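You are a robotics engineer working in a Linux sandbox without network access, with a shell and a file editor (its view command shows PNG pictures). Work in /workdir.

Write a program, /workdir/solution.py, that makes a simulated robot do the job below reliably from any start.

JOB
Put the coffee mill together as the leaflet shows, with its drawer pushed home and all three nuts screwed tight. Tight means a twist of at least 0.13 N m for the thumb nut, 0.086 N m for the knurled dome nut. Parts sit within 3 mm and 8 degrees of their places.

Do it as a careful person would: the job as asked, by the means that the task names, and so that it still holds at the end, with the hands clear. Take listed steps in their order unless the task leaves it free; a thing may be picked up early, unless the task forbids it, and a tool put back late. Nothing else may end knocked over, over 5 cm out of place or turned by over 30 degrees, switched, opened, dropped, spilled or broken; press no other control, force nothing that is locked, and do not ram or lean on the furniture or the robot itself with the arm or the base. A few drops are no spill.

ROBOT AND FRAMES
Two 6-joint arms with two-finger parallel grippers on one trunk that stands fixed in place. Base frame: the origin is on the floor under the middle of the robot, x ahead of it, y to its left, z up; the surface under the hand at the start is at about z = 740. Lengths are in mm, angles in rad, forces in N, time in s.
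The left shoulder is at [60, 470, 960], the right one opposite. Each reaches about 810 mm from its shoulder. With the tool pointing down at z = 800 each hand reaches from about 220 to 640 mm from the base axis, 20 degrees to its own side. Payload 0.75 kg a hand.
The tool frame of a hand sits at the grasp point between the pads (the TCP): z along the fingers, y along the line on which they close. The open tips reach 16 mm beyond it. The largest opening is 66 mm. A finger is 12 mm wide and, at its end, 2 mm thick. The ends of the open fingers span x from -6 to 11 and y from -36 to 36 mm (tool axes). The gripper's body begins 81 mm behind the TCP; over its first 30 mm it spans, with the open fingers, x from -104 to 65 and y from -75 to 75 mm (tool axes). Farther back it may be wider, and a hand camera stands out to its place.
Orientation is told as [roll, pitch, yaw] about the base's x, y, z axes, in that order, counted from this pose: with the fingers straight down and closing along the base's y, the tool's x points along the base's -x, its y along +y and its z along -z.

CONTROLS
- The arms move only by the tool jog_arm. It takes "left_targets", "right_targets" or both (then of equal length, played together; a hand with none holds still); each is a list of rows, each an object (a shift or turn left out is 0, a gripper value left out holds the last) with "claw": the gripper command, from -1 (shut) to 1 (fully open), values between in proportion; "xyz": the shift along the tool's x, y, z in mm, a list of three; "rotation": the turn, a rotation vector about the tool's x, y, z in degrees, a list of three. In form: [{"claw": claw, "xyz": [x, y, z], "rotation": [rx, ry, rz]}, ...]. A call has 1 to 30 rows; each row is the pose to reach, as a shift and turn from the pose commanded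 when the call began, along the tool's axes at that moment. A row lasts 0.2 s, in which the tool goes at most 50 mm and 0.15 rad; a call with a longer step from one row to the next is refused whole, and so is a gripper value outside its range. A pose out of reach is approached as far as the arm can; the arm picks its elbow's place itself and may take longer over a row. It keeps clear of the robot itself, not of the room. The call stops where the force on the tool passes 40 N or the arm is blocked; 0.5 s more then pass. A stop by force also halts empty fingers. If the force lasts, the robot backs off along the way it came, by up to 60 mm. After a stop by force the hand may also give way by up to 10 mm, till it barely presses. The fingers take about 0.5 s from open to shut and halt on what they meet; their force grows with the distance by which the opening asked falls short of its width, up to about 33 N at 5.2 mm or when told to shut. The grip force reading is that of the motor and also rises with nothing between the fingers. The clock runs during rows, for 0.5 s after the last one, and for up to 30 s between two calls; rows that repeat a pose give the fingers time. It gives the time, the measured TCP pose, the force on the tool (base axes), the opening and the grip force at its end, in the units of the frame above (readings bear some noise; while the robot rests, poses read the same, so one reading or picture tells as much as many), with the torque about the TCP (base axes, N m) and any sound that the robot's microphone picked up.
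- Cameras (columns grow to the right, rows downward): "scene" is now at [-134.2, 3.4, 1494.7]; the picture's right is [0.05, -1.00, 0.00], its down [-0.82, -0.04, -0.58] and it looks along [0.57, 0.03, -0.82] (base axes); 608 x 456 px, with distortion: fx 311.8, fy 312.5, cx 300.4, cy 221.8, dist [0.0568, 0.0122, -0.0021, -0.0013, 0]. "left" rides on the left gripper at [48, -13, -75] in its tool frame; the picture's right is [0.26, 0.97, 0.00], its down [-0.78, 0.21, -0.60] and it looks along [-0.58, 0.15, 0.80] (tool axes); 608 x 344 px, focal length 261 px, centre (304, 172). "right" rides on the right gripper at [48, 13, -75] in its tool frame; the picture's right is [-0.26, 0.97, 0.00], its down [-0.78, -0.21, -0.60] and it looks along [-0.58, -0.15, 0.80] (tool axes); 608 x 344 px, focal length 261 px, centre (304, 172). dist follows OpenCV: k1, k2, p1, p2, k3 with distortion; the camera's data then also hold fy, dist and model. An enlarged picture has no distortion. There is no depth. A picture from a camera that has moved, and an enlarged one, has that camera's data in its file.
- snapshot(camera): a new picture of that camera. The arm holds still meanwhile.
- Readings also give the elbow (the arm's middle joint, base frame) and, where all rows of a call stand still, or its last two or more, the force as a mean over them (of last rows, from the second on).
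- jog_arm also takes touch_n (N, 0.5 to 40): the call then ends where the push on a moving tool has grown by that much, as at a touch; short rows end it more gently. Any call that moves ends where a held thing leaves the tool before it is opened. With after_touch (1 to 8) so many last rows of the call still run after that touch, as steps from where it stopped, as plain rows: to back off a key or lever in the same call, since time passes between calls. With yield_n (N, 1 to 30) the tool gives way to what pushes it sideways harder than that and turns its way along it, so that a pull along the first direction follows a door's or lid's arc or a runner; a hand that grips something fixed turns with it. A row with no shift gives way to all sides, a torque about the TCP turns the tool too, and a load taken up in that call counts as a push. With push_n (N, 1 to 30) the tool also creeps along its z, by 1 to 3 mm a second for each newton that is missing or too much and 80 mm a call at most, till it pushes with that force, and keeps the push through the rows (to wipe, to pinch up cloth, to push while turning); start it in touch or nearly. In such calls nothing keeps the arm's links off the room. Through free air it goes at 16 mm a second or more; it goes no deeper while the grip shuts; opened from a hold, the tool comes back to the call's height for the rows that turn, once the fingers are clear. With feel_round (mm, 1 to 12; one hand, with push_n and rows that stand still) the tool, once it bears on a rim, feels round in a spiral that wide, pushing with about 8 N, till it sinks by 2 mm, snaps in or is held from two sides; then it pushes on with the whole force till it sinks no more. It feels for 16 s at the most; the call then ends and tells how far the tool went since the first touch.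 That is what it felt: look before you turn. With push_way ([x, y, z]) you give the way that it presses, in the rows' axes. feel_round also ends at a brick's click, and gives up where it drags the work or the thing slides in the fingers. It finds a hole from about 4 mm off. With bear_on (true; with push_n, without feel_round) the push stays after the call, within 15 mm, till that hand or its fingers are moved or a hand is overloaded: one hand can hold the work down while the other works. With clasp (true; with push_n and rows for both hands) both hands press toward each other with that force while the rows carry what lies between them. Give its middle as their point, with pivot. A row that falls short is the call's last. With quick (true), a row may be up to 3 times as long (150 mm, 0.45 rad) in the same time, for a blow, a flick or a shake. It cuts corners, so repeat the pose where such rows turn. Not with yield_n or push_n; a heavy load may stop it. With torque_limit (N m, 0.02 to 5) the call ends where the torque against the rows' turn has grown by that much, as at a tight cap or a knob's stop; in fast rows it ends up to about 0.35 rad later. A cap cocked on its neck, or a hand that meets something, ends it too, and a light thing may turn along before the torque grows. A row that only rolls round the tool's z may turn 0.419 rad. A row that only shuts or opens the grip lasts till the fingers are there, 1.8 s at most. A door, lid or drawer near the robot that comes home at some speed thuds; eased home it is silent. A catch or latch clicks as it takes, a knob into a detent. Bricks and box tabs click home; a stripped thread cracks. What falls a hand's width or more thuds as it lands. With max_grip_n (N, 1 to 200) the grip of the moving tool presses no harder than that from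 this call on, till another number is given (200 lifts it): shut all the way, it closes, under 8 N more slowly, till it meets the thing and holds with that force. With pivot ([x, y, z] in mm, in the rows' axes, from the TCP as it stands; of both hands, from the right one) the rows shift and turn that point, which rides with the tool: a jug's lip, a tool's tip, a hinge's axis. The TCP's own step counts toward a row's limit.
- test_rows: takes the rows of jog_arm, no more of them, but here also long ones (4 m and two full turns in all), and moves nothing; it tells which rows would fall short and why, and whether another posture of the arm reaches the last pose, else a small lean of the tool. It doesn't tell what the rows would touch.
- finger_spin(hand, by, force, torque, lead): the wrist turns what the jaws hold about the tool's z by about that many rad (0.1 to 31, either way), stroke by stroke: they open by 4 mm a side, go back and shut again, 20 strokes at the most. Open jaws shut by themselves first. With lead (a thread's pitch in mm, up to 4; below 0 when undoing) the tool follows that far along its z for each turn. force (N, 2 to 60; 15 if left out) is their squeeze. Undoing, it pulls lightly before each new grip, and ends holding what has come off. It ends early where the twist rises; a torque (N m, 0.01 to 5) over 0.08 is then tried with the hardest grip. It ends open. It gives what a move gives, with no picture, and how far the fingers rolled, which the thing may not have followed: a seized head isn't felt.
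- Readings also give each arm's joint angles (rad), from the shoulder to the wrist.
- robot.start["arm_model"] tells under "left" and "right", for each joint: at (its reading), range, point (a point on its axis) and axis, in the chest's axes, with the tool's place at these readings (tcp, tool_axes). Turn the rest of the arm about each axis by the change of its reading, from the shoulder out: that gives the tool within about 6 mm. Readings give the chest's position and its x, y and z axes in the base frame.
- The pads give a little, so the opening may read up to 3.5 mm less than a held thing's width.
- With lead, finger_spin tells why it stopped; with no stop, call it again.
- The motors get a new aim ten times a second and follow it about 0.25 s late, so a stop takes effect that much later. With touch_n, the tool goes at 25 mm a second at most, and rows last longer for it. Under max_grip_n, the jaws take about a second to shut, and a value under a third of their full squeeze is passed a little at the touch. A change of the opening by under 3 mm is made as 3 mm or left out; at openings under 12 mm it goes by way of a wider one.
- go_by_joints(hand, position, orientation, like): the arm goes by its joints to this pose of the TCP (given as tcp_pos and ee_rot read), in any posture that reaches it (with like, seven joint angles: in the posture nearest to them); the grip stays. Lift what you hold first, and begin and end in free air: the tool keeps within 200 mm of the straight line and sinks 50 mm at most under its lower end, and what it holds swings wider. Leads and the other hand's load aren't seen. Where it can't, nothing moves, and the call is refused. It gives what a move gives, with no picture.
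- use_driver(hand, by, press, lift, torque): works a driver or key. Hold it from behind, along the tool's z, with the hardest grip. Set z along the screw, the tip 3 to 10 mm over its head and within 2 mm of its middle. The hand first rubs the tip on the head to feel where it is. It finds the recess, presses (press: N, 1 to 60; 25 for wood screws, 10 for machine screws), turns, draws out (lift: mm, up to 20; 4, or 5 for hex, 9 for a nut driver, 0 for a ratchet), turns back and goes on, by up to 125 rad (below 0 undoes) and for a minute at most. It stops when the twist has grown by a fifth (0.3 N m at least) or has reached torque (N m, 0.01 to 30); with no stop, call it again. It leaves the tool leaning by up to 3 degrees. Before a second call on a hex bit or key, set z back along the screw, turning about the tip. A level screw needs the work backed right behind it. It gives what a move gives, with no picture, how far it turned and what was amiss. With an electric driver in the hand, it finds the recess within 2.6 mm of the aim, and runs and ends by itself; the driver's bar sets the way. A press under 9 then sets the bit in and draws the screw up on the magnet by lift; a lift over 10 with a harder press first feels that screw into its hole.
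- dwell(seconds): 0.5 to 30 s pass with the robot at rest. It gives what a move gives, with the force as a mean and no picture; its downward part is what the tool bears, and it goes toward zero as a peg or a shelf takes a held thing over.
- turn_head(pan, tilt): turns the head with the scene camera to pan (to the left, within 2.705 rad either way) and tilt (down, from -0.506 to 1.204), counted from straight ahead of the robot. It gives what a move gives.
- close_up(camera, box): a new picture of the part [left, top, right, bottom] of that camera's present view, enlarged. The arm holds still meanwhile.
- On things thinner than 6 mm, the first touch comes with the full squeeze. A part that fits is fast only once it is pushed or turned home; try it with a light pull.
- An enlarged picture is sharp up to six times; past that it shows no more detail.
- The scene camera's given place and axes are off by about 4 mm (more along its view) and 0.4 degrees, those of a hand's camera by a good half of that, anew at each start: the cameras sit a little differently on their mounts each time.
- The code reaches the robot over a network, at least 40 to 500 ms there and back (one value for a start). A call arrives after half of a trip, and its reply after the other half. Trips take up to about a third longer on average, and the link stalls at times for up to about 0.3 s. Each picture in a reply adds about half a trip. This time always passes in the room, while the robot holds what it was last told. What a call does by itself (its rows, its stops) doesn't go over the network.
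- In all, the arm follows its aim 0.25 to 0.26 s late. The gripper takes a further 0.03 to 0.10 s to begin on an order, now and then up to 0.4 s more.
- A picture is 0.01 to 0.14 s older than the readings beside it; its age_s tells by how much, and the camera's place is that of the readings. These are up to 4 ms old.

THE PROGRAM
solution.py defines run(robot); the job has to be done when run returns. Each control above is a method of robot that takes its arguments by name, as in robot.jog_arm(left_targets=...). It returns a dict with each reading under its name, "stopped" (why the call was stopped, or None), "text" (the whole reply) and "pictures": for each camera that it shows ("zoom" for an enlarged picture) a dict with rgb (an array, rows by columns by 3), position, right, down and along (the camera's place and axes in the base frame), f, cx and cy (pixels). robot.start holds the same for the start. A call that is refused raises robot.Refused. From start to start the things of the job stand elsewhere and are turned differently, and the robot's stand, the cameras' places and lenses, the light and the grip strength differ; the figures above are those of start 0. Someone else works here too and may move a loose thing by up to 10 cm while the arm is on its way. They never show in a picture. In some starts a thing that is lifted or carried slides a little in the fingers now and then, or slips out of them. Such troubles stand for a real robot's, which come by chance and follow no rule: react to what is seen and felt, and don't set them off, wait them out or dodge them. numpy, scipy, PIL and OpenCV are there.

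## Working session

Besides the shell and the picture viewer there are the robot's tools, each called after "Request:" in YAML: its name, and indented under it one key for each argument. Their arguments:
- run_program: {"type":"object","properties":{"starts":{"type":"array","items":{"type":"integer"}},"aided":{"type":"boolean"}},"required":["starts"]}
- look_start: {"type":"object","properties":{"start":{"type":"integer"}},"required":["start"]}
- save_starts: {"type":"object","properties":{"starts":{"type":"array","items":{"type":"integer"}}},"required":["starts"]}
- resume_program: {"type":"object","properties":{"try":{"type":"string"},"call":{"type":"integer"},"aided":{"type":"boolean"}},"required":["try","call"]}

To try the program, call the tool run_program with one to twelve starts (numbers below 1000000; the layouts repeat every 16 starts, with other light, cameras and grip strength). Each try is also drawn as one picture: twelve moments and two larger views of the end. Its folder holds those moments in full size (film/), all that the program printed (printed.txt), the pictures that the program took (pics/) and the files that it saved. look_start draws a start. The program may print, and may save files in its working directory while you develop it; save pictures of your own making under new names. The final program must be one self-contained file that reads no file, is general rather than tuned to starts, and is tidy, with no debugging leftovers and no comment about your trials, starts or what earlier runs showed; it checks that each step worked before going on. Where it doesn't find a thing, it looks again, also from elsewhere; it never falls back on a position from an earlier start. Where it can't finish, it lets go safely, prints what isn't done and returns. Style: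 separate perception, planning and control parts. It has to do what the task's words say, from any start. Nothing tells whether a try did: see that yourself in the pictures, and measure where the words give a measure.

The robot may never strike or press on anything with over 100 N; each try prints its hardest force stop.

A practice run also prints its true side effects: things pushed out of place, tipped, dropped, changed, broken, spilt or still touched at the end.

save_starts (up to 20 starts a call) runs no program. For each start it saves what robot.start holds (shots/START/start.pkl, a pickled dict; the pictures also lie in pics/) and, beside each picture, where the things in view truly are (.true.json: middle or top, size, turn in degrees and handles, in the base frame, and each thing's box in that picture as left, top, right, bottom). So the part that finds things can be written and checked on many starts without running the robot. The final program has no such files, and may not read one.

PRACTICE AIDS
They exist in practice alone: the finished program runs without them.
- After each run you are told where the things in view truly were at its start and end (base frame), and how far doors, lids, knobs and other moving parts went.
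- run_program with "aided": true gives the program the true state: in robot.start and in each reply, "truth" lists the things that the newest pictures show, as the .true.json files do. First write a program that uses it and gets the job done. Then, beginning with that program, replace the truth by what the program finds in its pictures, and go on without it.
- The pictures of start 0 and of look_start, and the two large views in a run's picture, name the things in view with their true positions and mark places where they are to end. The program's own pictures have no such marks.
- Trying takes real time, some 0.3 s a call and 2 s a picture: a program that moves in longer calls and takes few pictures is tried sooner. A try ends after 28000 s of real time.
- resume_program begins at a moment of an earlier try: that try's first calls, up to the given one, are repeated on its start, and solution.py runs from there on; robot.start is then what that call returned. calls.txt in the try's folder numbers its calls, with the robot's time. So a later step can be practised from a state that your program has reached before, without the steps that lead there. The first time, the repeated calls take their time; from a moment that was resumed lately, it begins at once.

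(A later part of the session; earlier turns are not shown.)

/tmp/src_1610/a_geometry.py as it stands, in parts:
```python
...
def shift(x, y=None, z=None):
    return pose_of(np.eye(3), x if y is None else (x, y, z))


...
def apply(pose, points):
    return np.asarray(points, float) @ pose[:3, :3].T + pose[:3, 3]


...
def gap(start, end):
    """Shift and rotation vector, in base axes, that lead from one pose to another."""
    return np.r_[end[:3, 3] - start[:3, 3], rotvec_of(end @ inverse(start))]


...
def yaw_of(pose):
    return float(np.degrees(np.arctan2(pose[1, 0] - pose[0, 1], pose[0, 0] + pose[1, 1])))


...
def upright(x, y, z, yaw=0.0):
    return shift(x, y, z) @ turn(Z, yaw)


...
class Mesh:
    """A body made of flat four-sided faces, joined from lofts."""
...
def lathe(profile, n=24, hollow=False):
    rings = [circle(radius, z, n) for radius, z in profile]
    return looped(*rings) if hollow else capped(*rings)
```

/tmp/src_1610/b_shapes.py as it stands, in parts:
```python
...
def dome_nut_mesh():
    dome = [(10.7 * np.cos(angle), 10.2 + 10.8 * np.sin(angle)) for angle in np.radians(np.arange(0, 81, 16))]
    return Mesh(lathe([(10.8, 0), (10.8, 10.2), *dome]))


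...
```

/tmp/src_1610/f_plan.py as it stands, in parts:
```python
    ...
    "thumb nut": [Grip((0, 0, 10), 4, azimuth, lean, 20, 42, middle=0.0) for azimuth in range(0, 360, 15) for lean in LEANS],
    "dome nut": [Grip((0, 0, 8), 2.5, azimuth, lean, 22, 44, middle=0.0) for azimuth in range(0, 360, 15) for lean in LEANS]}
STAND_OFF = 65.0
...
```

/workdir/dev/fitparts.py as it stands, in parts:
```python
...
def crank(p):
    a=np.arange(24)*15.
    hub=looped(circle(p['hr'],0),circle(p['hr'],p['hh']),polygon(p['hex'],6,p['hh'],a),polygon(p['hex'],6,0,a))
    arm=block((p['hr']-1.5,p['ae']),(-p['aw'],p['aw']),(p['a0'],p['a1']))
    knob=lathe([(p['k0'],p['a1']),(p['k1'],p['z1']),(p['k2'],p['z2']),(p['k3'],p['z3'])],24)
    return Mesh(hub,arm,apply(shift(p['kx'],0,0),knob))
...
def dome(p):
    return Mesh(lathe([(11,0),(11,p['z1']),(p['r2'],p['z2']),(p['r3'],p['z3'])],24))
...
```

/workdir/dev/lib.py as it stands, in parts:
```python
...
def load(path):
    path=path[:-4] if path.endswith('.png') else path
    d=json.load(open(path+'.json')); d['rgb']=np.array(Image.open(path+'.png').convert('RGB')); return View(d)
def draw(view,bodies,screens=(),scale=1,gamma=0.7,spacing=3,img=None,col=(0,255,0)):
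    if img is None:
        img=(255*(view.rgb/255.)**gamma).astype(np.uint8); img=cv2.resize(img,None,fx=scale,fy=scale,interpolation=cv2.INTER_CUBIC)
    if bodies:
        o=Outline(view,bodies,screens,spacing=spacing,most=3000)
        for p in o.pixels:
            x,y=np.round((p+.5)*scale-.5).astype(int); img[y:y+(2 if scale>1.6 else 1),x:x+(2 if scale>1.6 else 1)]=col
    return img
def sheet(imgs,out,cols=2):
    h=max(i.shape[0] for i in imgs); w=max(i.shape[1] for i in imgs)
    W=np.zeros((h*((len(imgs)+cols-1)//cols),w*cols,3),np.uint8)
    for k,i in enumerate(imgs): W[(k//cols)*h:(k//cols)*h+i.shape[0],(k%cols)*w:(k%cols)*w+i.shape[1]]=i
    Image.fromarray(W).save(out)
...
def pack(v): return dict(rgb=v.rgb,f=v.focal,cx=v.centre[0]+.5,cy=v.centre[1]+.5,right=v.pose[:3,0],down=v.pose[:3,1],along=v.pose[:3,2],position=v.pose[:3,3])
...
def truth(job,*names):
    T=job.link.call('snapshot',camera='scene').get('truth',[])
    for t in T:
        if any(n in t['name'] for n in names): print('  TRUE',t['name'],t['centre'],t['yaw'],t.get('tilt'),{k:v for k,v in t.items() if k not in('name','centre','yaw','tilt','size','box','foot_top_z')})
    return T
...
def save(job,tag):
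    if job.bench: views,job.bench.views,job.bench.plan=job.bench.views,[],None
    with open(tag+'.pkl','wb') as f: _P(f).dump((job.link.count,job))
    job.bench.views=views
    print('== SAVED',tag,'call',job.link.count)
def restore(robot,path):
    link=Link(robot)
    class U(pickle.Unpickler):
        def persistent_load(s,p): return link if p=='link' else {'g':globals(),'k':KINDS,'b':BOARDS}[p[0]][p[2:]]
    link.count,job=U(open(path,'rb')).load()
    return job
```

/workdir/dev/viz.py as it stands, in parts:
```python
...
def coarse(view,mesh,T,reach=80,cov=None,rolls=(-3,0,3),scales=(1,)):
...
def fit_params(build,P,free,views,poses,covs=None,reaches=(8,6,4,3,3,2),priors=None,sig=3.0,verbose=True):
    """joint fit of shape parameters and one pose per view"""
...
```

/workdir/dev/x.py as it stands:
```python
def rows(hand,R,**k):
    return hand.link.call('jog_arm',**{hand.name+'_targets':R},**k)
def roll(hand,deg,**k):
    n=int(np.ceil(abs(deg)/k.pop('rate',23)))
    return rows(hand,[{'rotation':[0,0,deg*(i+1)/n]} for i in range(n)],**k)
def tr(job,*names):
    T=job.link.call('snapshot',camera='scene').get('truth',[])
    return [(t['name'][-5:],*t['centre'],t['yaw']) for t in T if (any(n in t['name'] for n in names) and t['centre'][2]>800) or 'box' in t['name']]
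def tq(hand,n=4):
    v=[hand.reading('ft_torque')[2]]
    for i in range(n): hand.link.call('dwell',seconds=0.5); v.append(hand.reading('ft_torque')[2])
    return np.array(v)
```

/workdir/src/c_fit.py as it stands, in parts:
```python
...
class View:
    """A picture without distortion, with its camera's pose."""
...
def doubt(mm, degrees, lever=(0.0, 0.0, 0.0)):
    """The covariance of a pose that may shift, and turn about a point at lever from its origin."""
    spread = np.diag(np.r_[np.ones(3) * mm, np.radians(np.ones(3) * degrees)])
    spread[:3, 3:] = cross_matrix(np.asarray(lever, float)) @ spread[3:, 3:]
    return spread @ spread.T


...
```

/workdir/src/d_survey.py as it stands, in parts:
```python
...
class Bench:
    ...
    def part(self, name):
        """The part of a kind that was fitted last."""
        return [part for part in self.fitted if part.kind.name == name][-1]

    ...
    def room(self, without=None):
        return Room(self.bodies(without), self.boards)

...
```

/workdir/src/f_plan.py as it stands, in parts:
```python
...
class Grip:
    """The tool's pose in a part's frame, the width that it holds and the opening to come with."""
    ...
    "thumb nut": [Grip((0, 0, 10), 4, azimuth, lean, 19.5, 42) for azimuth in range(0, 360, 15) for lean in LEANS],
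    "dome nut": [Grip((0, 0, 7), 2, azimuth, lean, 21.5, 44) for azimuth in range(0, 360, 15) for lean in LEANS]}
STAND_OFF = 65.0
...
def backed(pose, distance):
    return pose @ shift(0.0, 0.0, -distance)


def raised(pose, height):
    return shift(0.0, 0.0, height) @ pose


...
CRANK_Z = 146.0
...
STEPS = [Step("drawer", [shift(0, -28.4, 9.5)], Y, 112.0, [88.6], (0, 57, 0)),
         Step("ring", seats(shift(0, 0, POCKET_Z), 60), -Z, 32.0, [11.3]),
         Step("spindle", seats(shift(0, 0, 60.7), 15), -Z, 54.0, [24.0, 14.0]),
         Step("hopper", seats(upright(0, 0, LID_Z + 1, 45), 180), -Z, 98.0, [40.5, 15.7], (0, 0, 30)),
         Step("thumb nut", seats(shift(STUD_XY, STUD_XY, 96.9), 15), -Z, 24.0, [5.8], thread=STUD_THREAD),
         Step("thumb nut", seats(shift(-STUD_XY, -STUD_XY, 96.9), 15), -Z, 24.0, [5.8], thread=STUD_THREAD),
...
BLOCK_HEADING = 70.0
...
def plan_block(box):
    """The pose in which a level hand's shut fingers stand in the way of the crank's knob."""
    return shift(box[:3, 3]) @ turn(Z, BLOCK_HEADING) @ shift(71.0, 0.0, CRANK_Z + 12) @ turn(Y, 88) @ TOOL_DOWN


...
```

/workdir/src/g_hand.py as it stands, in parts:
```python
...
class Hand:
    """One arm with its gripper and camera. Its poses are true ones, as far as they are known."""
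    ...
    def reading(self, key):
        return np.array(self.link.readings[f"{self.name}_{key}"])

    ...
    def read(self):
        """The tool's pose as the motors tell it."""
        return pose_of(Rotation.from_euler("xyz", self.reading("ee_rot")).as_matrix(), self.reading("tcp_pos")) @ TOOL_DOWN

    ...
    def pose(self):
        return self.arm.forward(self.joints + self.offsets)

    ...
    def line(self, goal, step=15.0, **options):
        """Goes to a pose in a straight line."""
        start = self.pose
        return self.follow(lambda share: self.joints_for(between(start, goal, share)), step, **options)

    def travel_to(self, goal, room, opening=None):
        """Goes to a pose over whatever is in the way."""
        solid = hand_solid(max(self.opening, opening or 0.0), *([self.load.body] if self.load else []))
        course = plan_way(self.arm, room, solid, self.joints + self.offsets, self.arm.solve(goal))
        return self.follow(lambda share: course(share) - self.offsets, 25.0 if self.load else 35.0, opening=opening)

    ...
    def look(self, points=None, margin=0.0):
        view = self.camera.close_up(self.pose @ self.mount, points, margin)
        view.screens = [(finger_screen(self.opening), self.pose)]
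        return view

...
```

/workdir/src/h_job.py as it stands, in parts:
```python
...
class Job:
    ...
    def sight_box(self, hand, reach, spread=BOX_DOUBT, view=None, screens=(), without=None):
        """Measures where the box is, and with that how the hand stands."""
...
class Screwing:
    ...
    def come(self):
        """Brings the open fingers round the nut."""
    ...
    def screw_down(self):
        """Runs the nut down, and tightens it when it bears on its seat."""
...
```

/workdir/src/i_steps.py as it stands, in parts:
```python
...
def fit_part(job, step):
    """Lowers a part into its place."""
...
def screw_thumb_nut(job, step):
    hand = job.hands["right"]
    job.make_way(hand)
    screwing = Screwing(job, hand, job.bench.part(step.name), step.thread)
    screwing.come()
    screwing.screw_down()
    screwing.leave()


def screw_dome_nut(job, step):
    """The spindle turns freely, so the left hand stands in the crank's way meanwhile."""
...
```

```bash
cd /workdir && cat dev/viz.py; sed -n '1,65p' dev/fitparts.py
```

```text
import json, glob, pickle, sys, time
from PIL import Image
exec(open('/workdir/src/a_geometry.py').read()); exec(open('/workdir/src/c_fit.py').read())
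np.set_printoptions(precision=2,suppress=True,linewidth=200)
def load(path):
    path=path[:-4] if path.endswith('.png') else path
    d=json.load(open(path+'.json')); d['rgb']=np.array(Image.open(path+'.png').convert('RGB')); return View(d)
def draw(view,bodies,screens=(),scale=2,gamma=0.7,spacing=3,img=None,col=(0,255,0)):
    if img is None:
        img=(255*(view.rgb/255.)**gamma).astype(np.uint8); img=cv2.resize(img,None,fx=scale,fy=scale,interpolation=cv2.INTER_CUBIC)
    if bodies:
        o=Outline(view,bodies,screens,spacing=spacing,most=3000)
        for p in o.pixels: 
            x,y=np.round((p+.5)*scale-.5).astype(int); img[y:y+(2 if scale>1.6 else 1),x:x+(2 if scale>1.6 else 1)]=col
    return img
def sheet(imgs,out,cols=2):
    h=max(i.shape[0] for i in imgs); w=max(i.shape[1] for i in imgs)
    W=np.zeros((h*((len(imgs)+cols-1)//cols),w*cols,3),np.uint8)
    for k,i in enumerate(imgs): W[(k//cols)*h:(k//cols)*h+i.shape[0],(k%cols)*w:(k%cols)*w+i.shape[1]]=i
    Image.fromarray(W).save(out)
I4=np.eye(4)
def coarse(view,mesh,T,reach=80,cov=None,rolls=(-3,0,3),scales=(1,)):
    em=EdgeMap(view,2); c=apply(T,mesh.middle); cands=[]
    for r in rolls:
      for s in scales:
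        T1=shift((c-view.eye)*(s-1))@turn(c-view.eye,r,c)@T
        o=Outline(view,[(mesh,T1)],spacing=6,most=250)
        for sc,d in em.best_shifts(o,reach,2):
            p=view.project(c); a,b=view.rays(p),view.rays(p+d)
            cands.append((sc,spin(np.cross(a,b),view.eye)@T1))
    cands.sort(key=lambda a:-a[0])
    if cov is None: cov=doubt(8,4,view.eye-T[:3,3])+doubt(2,1)
    fs=[fit_pose([view],[(mesh,I4)],t,cov,prior=T) for _,t in cands[:3]]
    return max(fs,key=lambda f:f.score)
def fit_params(build,P,free,views,poses,covs=None,reaches=(8,6,4,3,3,2),priors=None,sig=3.0,verbose=True):
    """joint fit of shape parameters and one pose per view"""
    P=dict(P); poses=list(poses); P0=dict(P); priors=priors or list(poses); n=len(free)
    for reach in reaches:
        m=build(P); D=[]
        for k in free:
            Q=dict(P); Q[k]+=0.01; D.append((build(Q).corners-m.corners)/0.01)
        D=np.array(D); rows=[]; offs=[]; strs=[]
        N=n+6*len(views); K=np.zeros((N,N)); st=np.zeros(N)
        K[:n,:n]=np.eye(n)/sig**2; st[:n]=[P[k]-P0[k] for k in free]
        for i,(v,T) in enumerate(zip(views,poses)):
            o=Outline(v,[(m,T)],spacing=2.5,most=2000); of,s=o.edges_near(reach); L=o.leverage(T[:3,3])
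            e=m.edges[o.edges]; dp=D[:,e[:,0]]*(1-o.shares)[None,:,None]+D[:,e[:,1]]*o.shares[None,:,None]
            J=np.zeros((len(o),N)); J[:,:n]=np.einsum('kni,ni->nk',dp@T[:3,:3].T,L[:,:3]); J[:,n+6*i:n+6*i+6]=L
            rows.append(J);offs.append(of);strs.append(s)
            K[n+6*i:n+6*i+6,n+6*i:n+6*i+6]=np.linalg.inv(covs[i] if covs else doubt(10,5)); st[n+6*i:n+6*i+6]=gap(priors[i],T)
        J=np.concatenate(rows);of=np.concatenate(offs);s=np.concatenate(strs); x=np.zeros(N)
        for w in np.geomspace(reach/1.5,max(.6,reach/6),8):
            mi=of-(J@x)[:,None]; W=s*np.exp(-.5*(mi/w)**2); W=W/(W.sum(1,keepdims=True)+.15)*(0.25/(w*w+.3))
            H=J.T@(J*W.sum(1,keepdims=True))+K; x=np.linalg.solve(H,J.T@(W*of).sum(1)-K@st)
        for j,k in enumerate(free): P[k]+=x[j]
        poses=[moved(T,x[n+6*i:n+6*i+6]) for i,T in enumerate(poses)]
    C=np.linalg.inv(H)
    if verbose: print(' '.join(f'{k}={P[k]:.2f}({C[j,j]**.5:.2f})' for j,k in enumerate(free)), '| score %.2f'%(s*np.exp(-.5*mi**2)).max(1).mean())
    return P,poses
exec(open('/workdir/src/e_kin.py').read())
def read_pose(r,h): return pose_of(Rotation.from_euler('xyz',r[h+'_ee_rot']).as_matrix(),r[h+'_tcp_pos'])@TOOL_DOWN
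def row_pose(row): return shift(row.get('xyz',[0,0,0]))@spin(np.radians(row.get('rotation',[0,0,0])))
def fit_groups(build,P,free,views,args,group,poses,covs,priors,reaches=(4,4,3,3,2,2),sig=3.0,keep=None):
    P=dict(P); poses=list(poses); P0=dict(P); n=len(free); N=n+6*len(poses)
    for reach in reaches:
        rows=[]; offs=[]; strs=[]; K=np.zeros((N,N)); st=np.zeros(N); cache={}
        K[:n,:n]=np.eye(n)/sig**2; st[:n]=[P[k]-P0[k] for k in free]
        for v,a,i in zip(views,args,group):
            T=poses[i]
            if a not in cache:
                m=build(P,a); cache[a]=m,np.array([(build({**P,k:P[k]+.01},a).corners-m.corners)/.01 for k in free])
            m,D=cache[a]
            o=Outline(v,[(m,T)],spacing=2.5,most=2000); of,s=o.edges_near(reach); L=o.leverage(T[:3,3])
            e=m.edges[o.edges]; dp=D[:,e[:,0]]*(1-o.shares)[None,:,None]+D[:,e[:,1]]*o.shares[None,:,None]
            J=np.zeros((len(o),N)); J[:,:n]=np.einsum('kni,ni->nk',dp@T[:3,:3].T,L[:,:3]); J[:,n+6*i:n+6*i+6]=L
            kk=keep(apply(inverse(T),o.points)) if keep else slice(None)
            rows.append(J[kk]);offs.append(of[kk]);strs.append(s[kk])
            K[n+6*i:n+6*i+6,n+6*i:n+6*i+6]=np.linalg.inv(covs[i]); st[n+6*i:n+6*i+6]=gap(priors[i],T)
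        J=np.concatenate(rows);of=np.concatenate(offs);s=np.concatenate(strs); x=np.zeros(N)
        for w in np.geomspace(reach/1.5,max(.6,reach/6),6):
            mi=of-(J@x)[:,None]; W=s*np.exp(-.5*(mi/w)**2); W=W/(W.sum(1,keepdims=True)+.15)*(0.25/(w*w+.3))
            H=J.T@(J*W.sum(1,keepdims=True))+K; x=np.linalg.solve(H,J.T@(W*of).sum(1)-K@st)
        for j,k in enumerate(free): P[k]+=x[j]
        poses=[moved(T,x[n+6*i:n+6*i+6]) for i,T in enumerate(poses)]
    C=np.linalg.inv(H)
    print(' '.join(f'{k}={P[k]:.2f}({C[j,j]**.5:.2f})' for j,k in enumerate(free)), '| score %.2f'%(s*np.exp(-.5*mi**2)).max(1).mean())
    return P,poses
exec(open('/workdir/src/b_shapes.py').read())
exec(open('/workdir/dev/viz.py').read())
HX=[30,90,150,210,270,330]
def drawer(p):
    w=p['w']/2;t=p['t']; y0=p['y0']; y1=57
    tray=capped(rectangle((-w,w),(y0,y1),p['z0']),rectangle((-w,w),(y0,y1),p['h']),rectangle((-w+t,w-t),(y0-.5,y1-t),p['h']),rectangle((-w+t,w-t),(y0-.5,y1-t),p['zf']))
    front=block((-29,29),(p['yf'],y0),(0,p['hf']))
    knob=lathe([(p['kn'],0),(p['kn'],p['k1']),(p['kr'],p['k1']),(p['kr'],p['k2']),(p['kr2'],p['k3'])],20)
    return Mesh(tray,front,apply(shift(0,p['yf'],p['kz'])@turn(X,90),knob))
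PD=dict(w=53,t=4,y0=-31,z0=0,h=31,zf=4,yf=-37,hf=39,kn=5,k1=6,kr=8,k2=16.5,kr2=5.5,k3=20,kz=19)
def ring(p):
    a=np.arange(24)*15.
    return Mesh(looped(polygon(44,6,0,a),polygon(44,6,p['h'],a),circle(p['ri'],p['h']),circle(p['ri'],0)))
PR=dict(h=24,ri=16)
def spindle(p):
    return Mesh(lathe([(p['rc'],p['z1']),(p['rc'],p['z2']),(p['rc2'],p['z3']),(p['rs'],p['z3']),(p['rs'],p['z4'])],24),
      capped(polygon(p['hex'],6,p['z4'],HX),polygon(p['hex'],6,p['z5'],HX)),lathe([(p['rt'],p['z5']),(p['rt'],106.7),(p['rt']-.8,107.5)],16),
      lathe([(p['co'],0),(p['co'],14),(p['ci'],14),(p['ci'],0)],24,True))
PS=dict(rc=13,z1=10,z2=18,rc2=7.5,z3=36,rs=5,z4=84.5,hex=8,z5=96,rt=2.5,co=16,ci=13)
def hopper(p):
    body=lathe([(p['rb'],0),(p['rb'],p['zb']),(p['r1'],p['zb']),(p['r2'],p['zr']),(p['r2']-p['t'],p['zr']),(p['r1']-p['t'],p['zb']),(p['rbi'],p['zb']),(p['rbi'],0)],32,True)
    L=[body]; e=p['e']
    for s in (0,180):
        T=turn(Z,s)
        L.append(apply(T,block((p['rb']-1,e-p['er']+2),(-p['aw'],p['aw']),(0,p['at']))))
        L.append(apply(T@shift(e,0,0),lathe([(p['er'],0),(p['er'],p['et']),(p['eh'],p['et']),(p['eh']-.8,p['et']-.8),(p['eh']-.8,0)],20,True)))
        L.append(apply(T,block((-p['bw'],p['bw']),(p['ur']-1.5,p['bl']),(p['b0'],p['b1']))))
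    L.append(lathe([(p['ur'],p['u0']),(p['ur'],p['u1']),(p['uh'],p['u1']),(p['uh2'],p['u2']),(p['uh2'],p['u0'])],24,True))
    return Mesh(*L)
PH=dict(rb=33,zb=12,r1=31,r2=42,zr=42,t=3,rbi=29,e=73.5,er=11,aw=8,at=4,et=4,eh=4.7,bw=6,ur=11,bl=42,b0=42,b1=50,u0=40,u1=52,uh=7.5,uh2=5.5,u2=50)
def crank(p):
    a=np.arange(24)*15.
    hub=looped(circle(p['hr'],0),circle(p['hr'],p['hh']),polygon(p['hex'],6,p['hh'],a),polygon(p['hex'],6,0,a))
    arm=block((p['hr']-1.5,p['ae']),(-p['aw'],p['aw']),(p['a0'],p['a1']))
    knob=lathe([(p['k0'],p['a1']),(p['k1'],p['z1']),(p['k2'],p['z2']),(p['k3'],p['z3'])],24)
    return Mesh(hub,arm,apply(shift(p['kx'],0,0),knob))
PC=dict(hr=9.5,hh=10,hex=8,ae=85,aw=6,a0=0,a1=6,k0=6,k1=10.5,z1=12,k2=11.5,z2=29,k3=7.5,z3=36,kx=80)
def thumb(p):
    return Mesh(lathe([(10,0),(10,p['h']),(p['c'],p['h']),(p['r'],p['h']-p['d']),(p['r'],0)],24,True))
PT=dict(h=16,c=4.1,r=3.3,d=.9)
def dome(p):
    return Mesh(lathe([(11,0),(11,p['z1']),(p['r2'],p['z2']),(p['r3'],p['z3'])],24))
PM=dict(z1=13,r2=9.5,z2=18,r3=5,z3=21)
R='/workdir/runs/'; A=R+'005_start6/pics/%03d_zoom'; B=R+'003_start0/pics/%03d_zoom'
def C(c,yaw,mid): return upright(*c,yaw)@shift(-np.array(mid))
jobs=dict(
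 drawer=(drawer,PD,[(A%k,C([459,285,769.5],-27,[0,0,19.5])) for k in (19,24,29)]),
 ring=(ring,PR,[(A%k,C([562,181,762],32,[0,0,12])) for k in (34,47)]),
 spindle=(spindle,PS,[(A%k,upright(626,194,750,-86)) for k in (41,47)]+[(B%12,upright(613,280,750,-93))]),
 hopper=(hopper,PH,[(A%k,upright(613,-192,750,100)) for k in (55,60)]+[(B%14,upright(613,-136,750,80))]),
 crank=(crank,PC,[(A%k,C([472,-266,768],86,[41,0,18])) for k in (67,72,77)]+[(B%15,C([460,-106,768],-90,[41,0,18]))]),
 thumb=(thumb,PT,[(A%82,upright(476,-138,750)),(A%82,upright(521,-129,750))]),
 dome=(dome,PM,[(A%k,upright(401,-288,740)) for k in (89,95)]+[(B%15,upright(492,-208,750))]))
def crop(i,c):
    x=int(np.clip(c[0]-304,0,i.shape[1]-608));y=int(np.clip(c[1]-300,0,i.shape[0]-600)); return i[y:y+600,x:x+608]
if __name__=='__main__':
  imgs=[]
  for name in sys.argv[1:]:
    build,P,L=jobs[name]; views=[load(a) for a,_ in L]; Ts=[t for _,t in L]; m=build(P)
    fs=[coarse(v,m,T,reach=70,scales=(.97,1,1.03),rolls=(-2,0,2)) for v,T in zip(views,Ts)]
    print(name,[round(f.score,2) for f in fs])
    covs=[doubt(6,2,v.eye-T[:3,3])+doubt(.5,.5) for v,T in zip(views,Ts)]
    P,poses=fit_params(build,P,list(P),views,[f.pose for f in fs],covs=covs,priors=Ts,reaches=(4,4,4,4,3,3,3,3,2,2))
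    for f,T in zip(poses,Ts): print(gap(T,f)*[1,1,1,57.3,57.3,57.3])
    m=build(P); imgs+=[crop(draw(v,[(m,T)],scale=2,spacing=3),v.project(apply(T,m.middle))*2) for v,T in zip(views,poses)]
  sheet(imgs,'/workdir/pics/a.png',3)
```

```bash
cd /workdir && cat > solution.py <<'EOF'
exec(open('/workdir/dev/lib.py').read()); exec(open('/workdir/dev/x.py').read())
def run(robot):
    job=restore(robot,'/workdir/runs/029_start1/dome.pkl'); bench=job.bench
    left,right=job.hands['left'],job.hands['right']
    left.travel_to(raised(backed(plan_block(bench.box.pose), 80.0), 30.0), bench.room(), opening=FULL_OPENING)
    job.sight_box(left, 30.0)
    left.line(raised(backed(plan_block(bench.box.pose), 30.0),-25))
    job.sight_box(left, 8.0)
    V=[]
    nut=bench.box.pose@bench.part('dome nut').pose
    V.append((pack(left.look(apply(nut,DOME_NUT.corners),25)),bench.box.pose))
    V.append((pack(left.look(apply(nut,DOME_NUT.corners),5)),bench.box.pose))
    job.sight_box(right,8.0)
    V.append((pack(right.look(apply(nut,DOME_NUT.corners),5)),bench.box.pose))
    pickle.dump((V,[(p.kind.name,p.pose) for p in bench.fitted]),open('views.pkl','wb'))
    truth(job,'crank','dome','spindle')
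EOF
```

```text
(no output)
```

Request:
resume_program:
  try: "029_start1"
  call: 708
  aided: true

```text
start 1: the program ran to its end; ended at 1074 s after 9 calls; force stops 0; side effects: none; picture: runs/030_start1/film.png
truly, at the start (base frame, mm): coffee mill box middle [585.0, 14.0, 791.0], turned 80.0 degrees; mill drawer middle [500.0, 296.0, 769.0], turned 143.0 degrees; ring burr middle [492.0, 176.0, 762.0], turned -5.0 degrees; burr spindle middle [667.0, 184.0, 804.0], turned -90.0 degrees; mill hopper middle [655.0, -205.0, 776.0], turned -90.0 degrees; mill crank middle [423.0, -264.0, 758.0], turned 24.0 degrees; thumb nut middle [553.0, -165.0, 758.0], turned -104.0 degrees; thumb nut middle [494.0, -156.0, 758.0], turned 69.0 degrees; knurled dome nut middle [576.0, -355.0, 750.0], turned -166.0 degrees; burr board middle [597.0, 229.0, 752.0], turned -90.0 degrees
truly, at the end (base frame, mm): coffee mill box middle [294.0, -80.0, 791.0], turned 179.0 degrees; mill drawer middle [294.0, -51.0, 769.0], turned 179.0 degrees; ring burr middle [295.0, -80.0, 827.0], turned 60.0 degrees; burr spindle middle [294.0, -80.0, 855.0], turned -102.0 degrees; mill hopper middle [294.0, -80.0, 853.0], turned -136.0 degrees; mill crank middle [261.0, -51.0, 899.0], turned 138.0 degrees; thumb nut middle [347.0, -29.0, 839.0], turned -90.0 degrees; thumb nut middle [242.0, -131.0, 839.0], turned -87.0 degrees; knurled dome nut middle [292.0, -79.0, 913.0], turned 67.0 degrees; burr board middle [596.0, 229.0, 752.0], turned -90.0 degrees; hopper board middle [595.0, -205.0, 745.0], turned -90.0 degrees
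  [1] box 0.58 n365 [-2.4 -1.1 -1.9  0.3 -0.1  0.2]
  [2] box 0.57 n474 [-0.3 -0.7 -0.2 -0.   0.1  0.1]
  [3] box 0.48 n412 [ 1.6  2.6 -0.2 -0.   0.  -0.4]
  TRUE burr spindle [294.0, -80.0, 855.0] -102.0 1 {}
  TRUE mill crank [261.0, -51.0, 899.0] 138.0 8 {}
  TRUE knurled dome nut [292.0, -79.0, 913.0] 67.0 1 {}
```

```bash
cd /workdir && cat > dev/t.py <<'EOF'
exec(open('/workdir/dev/lib.py').read())
V,F=pickle.load(open('/workdir/runs/030_start1/views.pkl','rb'))
ims=[]
for p,box in V:
    v=View(p); ims.append(draw(v,[],scale=1))
    ims.append(draw(v,[(KINDS[n].mesh,box@T) for n,T in F if n in('dome nut','crank','hopper','spindle')],scale=1,spacing=5))
sheet(ims,'/workdir/pics/m.png',2)
EOF
python3 dev/t.py
```

```text
(no output)
```

View /workdir/pics/m.png

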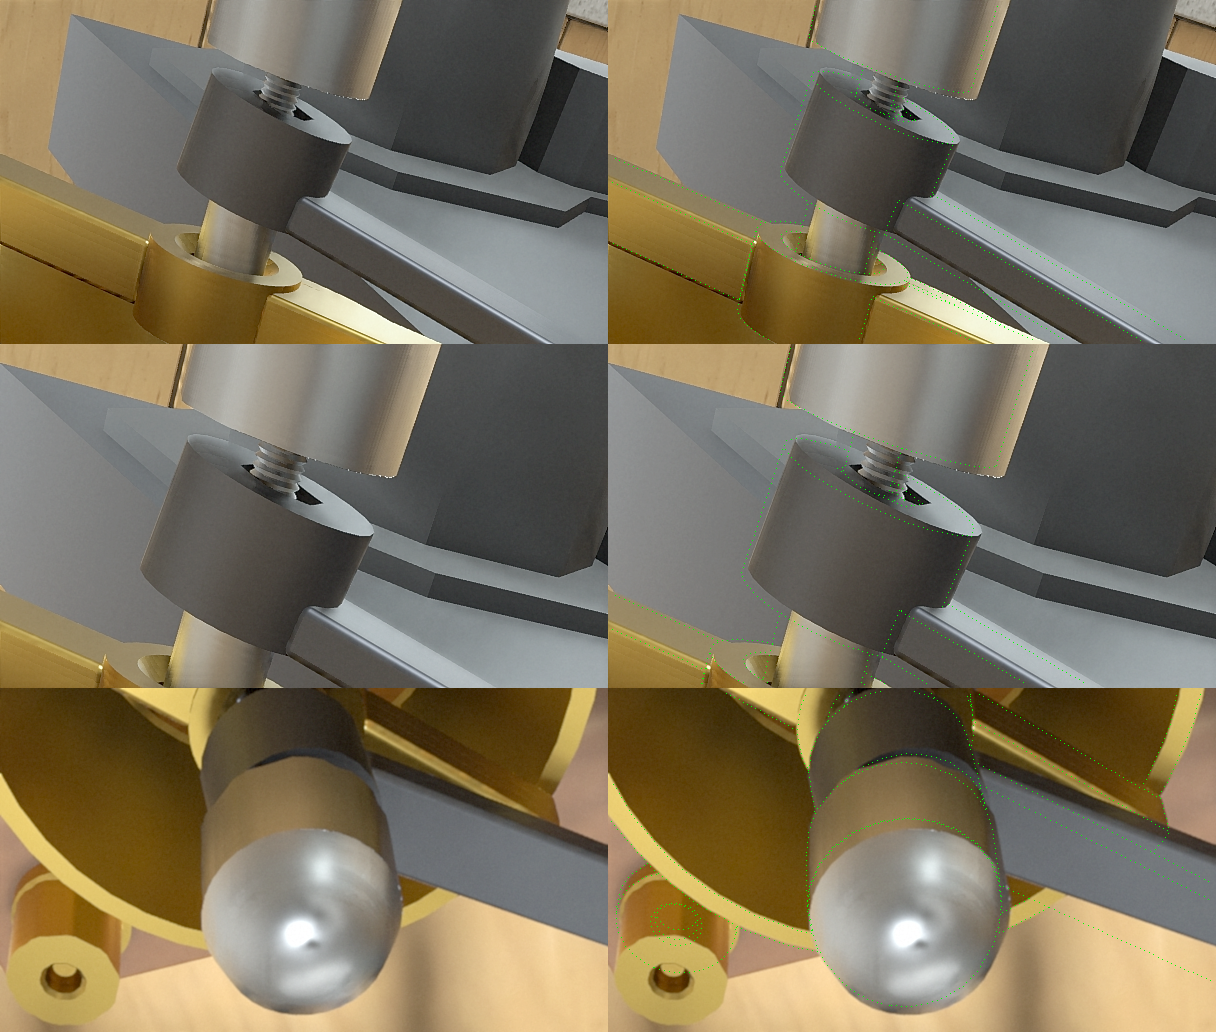

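```bash
cd /workdir && cat > dev/t.py <<'EOF'
exec(open('/workdir/dev/viz.py').read())
V,F=pickle.load(open('/workdir/runs/030_start1/views.pkl','rb'))
def dome(p):
    prof=[(p['r2']*np.cos(a),p['z1']+(p['h']-p['z1'])*np.sin(a)) for a in np.radians(np.arange(0,81,16))]
    return Mesh(lathe([(p['r'],0),(p['r'],p['z1']),*prof]))
R='/workdir/runs/'; A=R+'005_start6/pics/%03d_zoom'; B=R+'003_start0/pics/%03d_zoom'
L=[(A%k,upright(401,-288,740)) for k in (89,95)]+[(B%15,upright(492,-208,750))]
views=[load(a) for a,_ in L]; Ts=[t for _,t in L]
views.append(View(V[2][0])); Ts.append(V[2][1]@shift(1,-.5,162.6))
for z1 in (11,13,15):
    P=dict(r=10.85,r2=10.7,z1=z1,h=21); m=dome(P)
    fs=[coarse(v,m,T,reach=70,scales=(.97,1,1.03),rolls=(-2,0,2)) for v,T in zip(views,Ts)]
    print([round(f.score,2) for f in fs])
    covs=[doubt(6,2,v.eye-T[:3,3])+doubt(.5,.5) for v,T in zip(views,Ts)]
    covs[-1]=doubt([2,2,.3],.5)
    P,poses=fit_params(dome,P,['z1','h','r2','r'],views,[f.pose for f in fs],covs=covs,priors=Ts,reaches=(12,8,6,4,4,3,3,3,3,2,2))
    for f,T in zip(poses,Ts): print(gap(T,f)*[1,1,1,57.3,57.3,57.3])
m=dome(P)
sheet([draw(v,[(m,T)],scale=1,spacing=4) for v,T in zip(views,poses)],'/workdir/pics/m.png',2)
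EOF
python3 dev/t.py
```

```text
[0.14, 0.34, 0.53, 0.5]
z1=12.91(0.14) h=21.76(0.16) r2=11.00(0.03) r=10.98(0.03) | score 0.41
[ 0.89  3.94  1.61  0.34 -0.82  1.44]
[-5.36 11.61  0.61  3.16  0.36 -0.41]
[ 2.24 -4.51 -3.97  0.02  0.1  -0.26]
[ 0.04 -0.16  0.08 -0.07 -0.6   0.01]
[0.14, 0.34, 0.62, 0.51]
z1=12.92(0.14) h=21.76(0.15) r2=11.01(0.03) r=10.99(0.03) | score 0.41
[ 0.57  4.    1.91  0.28 -0.91  1.4 ]
[-5.36 11.61  0.66  3.18  0.33 -0.24]
[ 2.32 -4.54 -4.08  0.04  0.1  -0.29]
[ 0.04 -0.16  0.08 -0.07 -0.61  0.07]
[0.14, 0.35, 0.49, 0.47]
z1=12.95(0.14) h=21.73(0.16) r2=11.01(0.03) r=10.99(0.03) | score 0.41
[ 1.05  3.88  1.24  0.2  -0.28  1.56]
[-5.35 11.59  0.5   3.15  0.34 -0.06]
[ 2.36 -4.55 -4.13  0.06  0.07 -0.31]
[ 0.05 -0.15  0.08  0.01 -0.62  0.08]
```

View /workdir/pics/m.png

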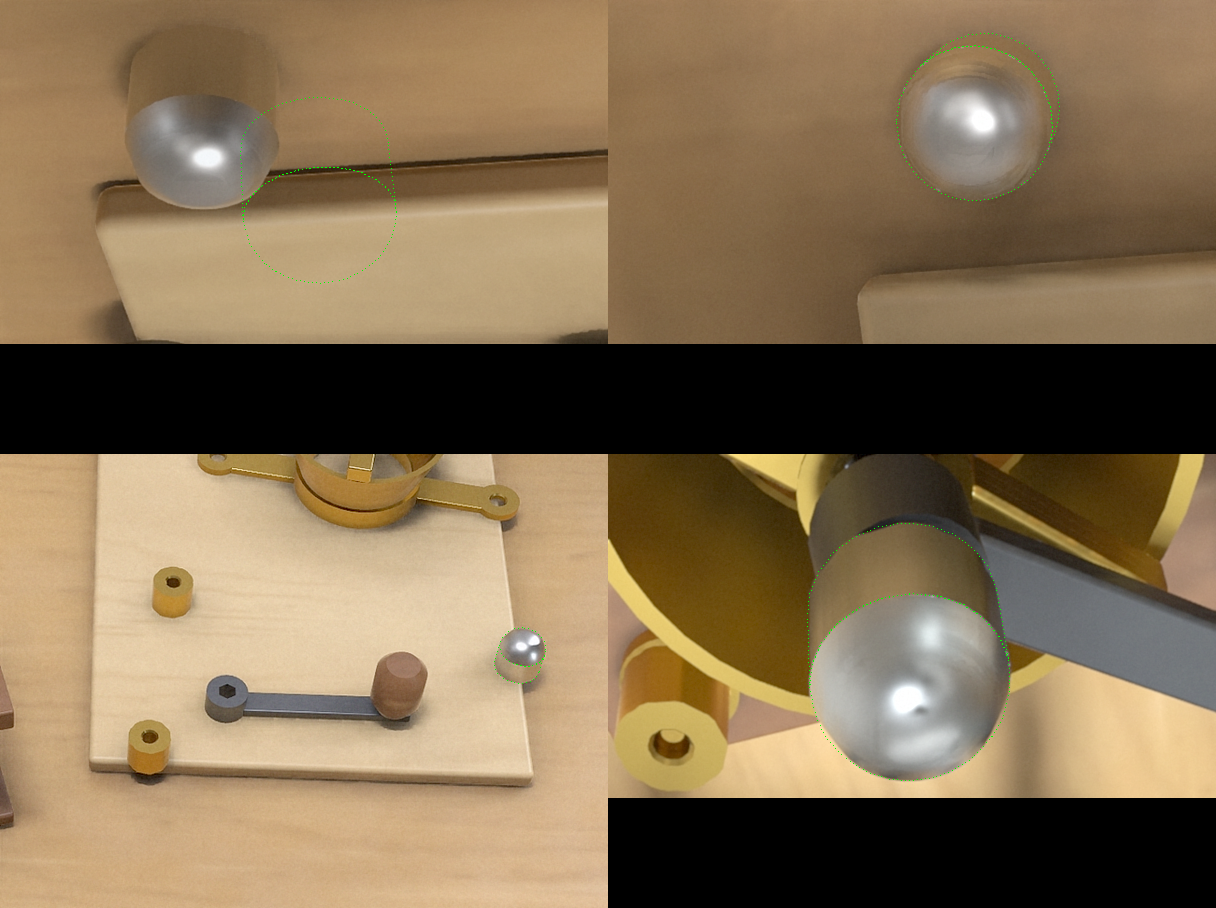

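```bash
cd /workdir && python3 - <<'EOF'
p='src/b_shapes.py'; s=open(p).read()
s=s.replace('''    dome = [(10.7 * np.cos(angle), 10.2 + 10.8 * np.sin(angle)) for angle in np.radians(np.arange(0, 81, 16))]
    return Mesh(lathe([(10.8, 0), (10.8, 10.2), *dome]))''','''    dome = [(10.9 * np.cos(angle), 12.95 + 8.7 * np.sin(angle)) for angle in np.radians(np.arange(0, 81, 16))]
    return Mesh(lathe([(11, 0), (11, 12.95), *dome]))''')
open(p,'w').write(s)
p='src/f_plan.py'; s=open(p).read()
s=s.replace('"dome nut": [Grip((0, 0, 7), 2, azimuth','"dome nut": [Grip((0, 0, 8), 2.5, azimuth')
open(p,'w').write(s)
p='src/i_steps.py'; s=open(p).read()
s=s.replace('''    screwing.come()
    screwing.screw_down()
    left.line''','''    screwing.come()
    bench.part("crank").pose = upright(0.0, 0.0, CRANK_Z, BLOCK_HEADING + 8.0 - yaw_of(bench.box.pose))
    screwing.screw_down()
    left.line''')
open(p,'w').write(s)
EOF
cat >> dev/x.py <<'EOF'
def trace(job):
    _play=Hand.play
    def play(self,*a,**k):
        r=_play(self,*a,**k)
        print('   z %.1f'%(self.pose[2,3]), 'slack',np.round(self.slack*1000),'q',np.round(self.joints*1000), self.reading('wrist_force'), 'tw %.2f'%self.twist)
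        return r
    Hand.play=play
EOF
cat > solution.py <<'EOF'
exec(open('/workdir/dev/lib.py').read()); exec(open('/workdir/dev/x.py').read())
def run(robot):
    job=restore(robot,'/workdir/runs/029_start1/crank.pkl'); bench=job.bench
    fit_part(job,STEPS[7]); print(tr(job,'crank','dome')); save(job,'dome')
    trace(job)
    screw_dome_nut(job,STEPS[7]); save(job,'tight'); truth(job,'crank','dome')
EOF
```

```text
(no output)
```

Request:
resume_program:
  try: "029_start1"
  call: 615
  aided: true

```text
start 1: the program ran to its end; ended at 1264 s after 191 calls; force stops 0; side effects: none; picture: runs/031_start1/film.png
truly, at the start (base frame, mm): coffee mill box middle [585.0, 14.0, 791.0], turned 80.0 degrees; mill drawer middle [500.0, 296.0, 769.0], turned 143.0 degrees; ring burr middle [492.0, 176.0, 762.0], turned -5.0 degrees; burr spindle middle [667.0, 184.0, 804.0], turned -90.0 degrees; mill hopper middle [655.0, -205.0, 776.0], turned -90.0 degrees; mill crank middle [423.0, -264.0, 758.0], turned 24.0 degrees; thumb nut middle [553.0, -165.0, 758.0], turned -104.0 degrees; thumb nut middle [494.0, -156.0, 758.0], turned 69.0 degrees; knurled dome nut middle [576.0, -355.0, 750.0], turned -166.0 degrees; burr board middle [597.0, 229.0, 752.0], turned -90.0 degrees
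truly, at the end (base frame, mm): coffee mill box middle [294.0, -80.0, 791.0], turned 179.0 degrees; mill drawer middle [294.0, -51.0, 769.0], turned 179.0 degrees; ring burr middle [294.0, -80.0, 827.0], turned 60.0 degrees; burr spindle middle [294.0, -80.0, 855.0], turned -169.0 degrees; mill hopper middle [293.0, -80.0, 853.0], turned -136.0 degrees; mill crank middle [296.0, -38.0, 903.0], turned 86.0 degrees; thumb nut middle [347.0, -29.0, 839.0], turned -90.0 degrees; thumb nut middle [242.0, -132.0, 839.0], turned -87.0 degrees; knurled dome nut middle [293.0, -79.0, 908.0], turned -65.0 degrees; hopper board middle [595.0, -205.0, 745.0], turned -90.0 degrees
 asked; the commanded pose is now the measured one
   z 920.2 slack [-0. 17.  9. -0. -1. -0.] q [1046.  420. 1462.  -78. 1298.  259.] [-2.3 -3.4 -0.6] tw -0.04
   z 922.6 slack [-1.  4.  1.  2.  1. -6.] q [1046.  414. 1464.  -80. 1294.   16.] [ 0.8  2.6 -3.6] tw -0.05
  [22] box 0.50 n269 [-0.2  0.  -0.2  0.   0.1 -0.1]
  [23] dome nut 0.66 n117 [ 0.1  0.1 -0.5  0.2 -0.3  0. ]
  off [ 0.32 -0.62  4.09 -0.12 -0.24 -0.18]
   z 923.5 slack [-1. 17. 12.  2.  0. -2.] q [1045.  415. 1460.  -78. 1288.   11.] [1.2 2.6 1.5] tw 0.02
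   z 922.7 slack [-1. 24. 14.  1.  0. -2.] q [1045.  413. 1464.  -76. 1288.   10.] [-0.5 -0.2  2.5] tw -0.03
   z 918.0 slack [-2. 24. 10.  0. -1. -3.] q [1045.  421. 1469.  -75. 1292.   12.] [-1.7 -2.8  2. ] tw 0.02
  height 1.9 [0.08 0.08 0.12 0.09 0.09 0.18]
   z 920.7 slack [ 3.  2.  1.  1. -2. -6.] q [1045.  416. 1466.  -72. 1286. -331.] [ 2.3  2.1 -4. ] tw -0.10
   z 922.6 slack [-2.  8.  2. -0.  4.  6.] q [1047.  414. 1463.  -75. 1289. -252.] [2.6 3.2 0.2] tw 0.23
   z 922.5 slack [-1.  6.  4. -2.  1.  4.] q [1046.  415. 1463.  -74. 1293. -176.] [ 1.2  2.  -0.8] tw 0.22
   z 922.4 slack [-2.  6.  4. -1. -1.  1.] q [1046.  415. 1462.  -75. 1296. -102.] [0.8 1.9 0.3] tw 0.18
   z 922.5 slack [-2.  8.  2. -1.  1.  1.] q [1046.  414. 1463.  -76. 1294.  -32.] [ 2.3  4.3 -0.3] tw 0.21
   z 922.3 slack [-3.  6.  4.  1. -1. -3.] q [1047.  415. 1463.  -79. 1297.   46.] [ 1.7  3.2 -0.2] tw 0.12
   z 922.4 slack [-2.  7.  4. -1. -1. -1.] q [1046.  415. 1462.  -78. 1297.  110.] [ 0.9  2.  -0.2] tw 0.10
   z 922.5 slack [-2.  8.  2. -1.  1.  1.] q [1047.  414. 1464.  -79. 1294.  177.] [ 0.3  2.  -0.3] tw 0.20
   z 922.6 slack [-2.  7.  4. -1.  1.  0.] q [1047.  414. 1464.  -81. 1293.  248.] [1.4 3.5 0.2] tw 0.23
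   z 922.6 slack [-3.  6.  4.  0. -0.  0.] q [1047.  415. 1463.  -83. 1295.  317.] [ 0.3  0.7 -0.2] tw 0.26
  twists [0.   0.14 0.13 0.09 0.12 0.03 0.01 0.11 0.14 0.17] 0.089 20.0
   z 899.7 slack [-4. -8.  6. -4.  1.  2.] q [ 599.  724. 1786. 1688. 1432.  598.] [ 6.3 -6.4 -6.2] tw 0.08
   z 1079.9 slack [-4. -9.  6. -6.  6.  6.] q [   3. -394. 1897.  -46. 1651.  -46.] [ 6.5 -1.3  4. ] tw 0.07
   z 923.9 slack [-2.  8.  2.  0.  3. -6.] q [1047.  413. 1461.  -81. 1295.   24.] [ 1.5  3.  -1.8] tw -0.09
   z 977.7 slack [ 2. -8. -6. -2.  2.  1.] q [1048.  362. 1357.  -81. 1438.   14.] [ 1.   1.  -5.4] tw 0.03
== SAVED tight call 805
  TRUE mill crank [296.0, -38.0, 903.0] 86.0 1 {}
  TRUE knurled dome nut [293.0, -79.0, 908.0] -65.0 1 {}
```

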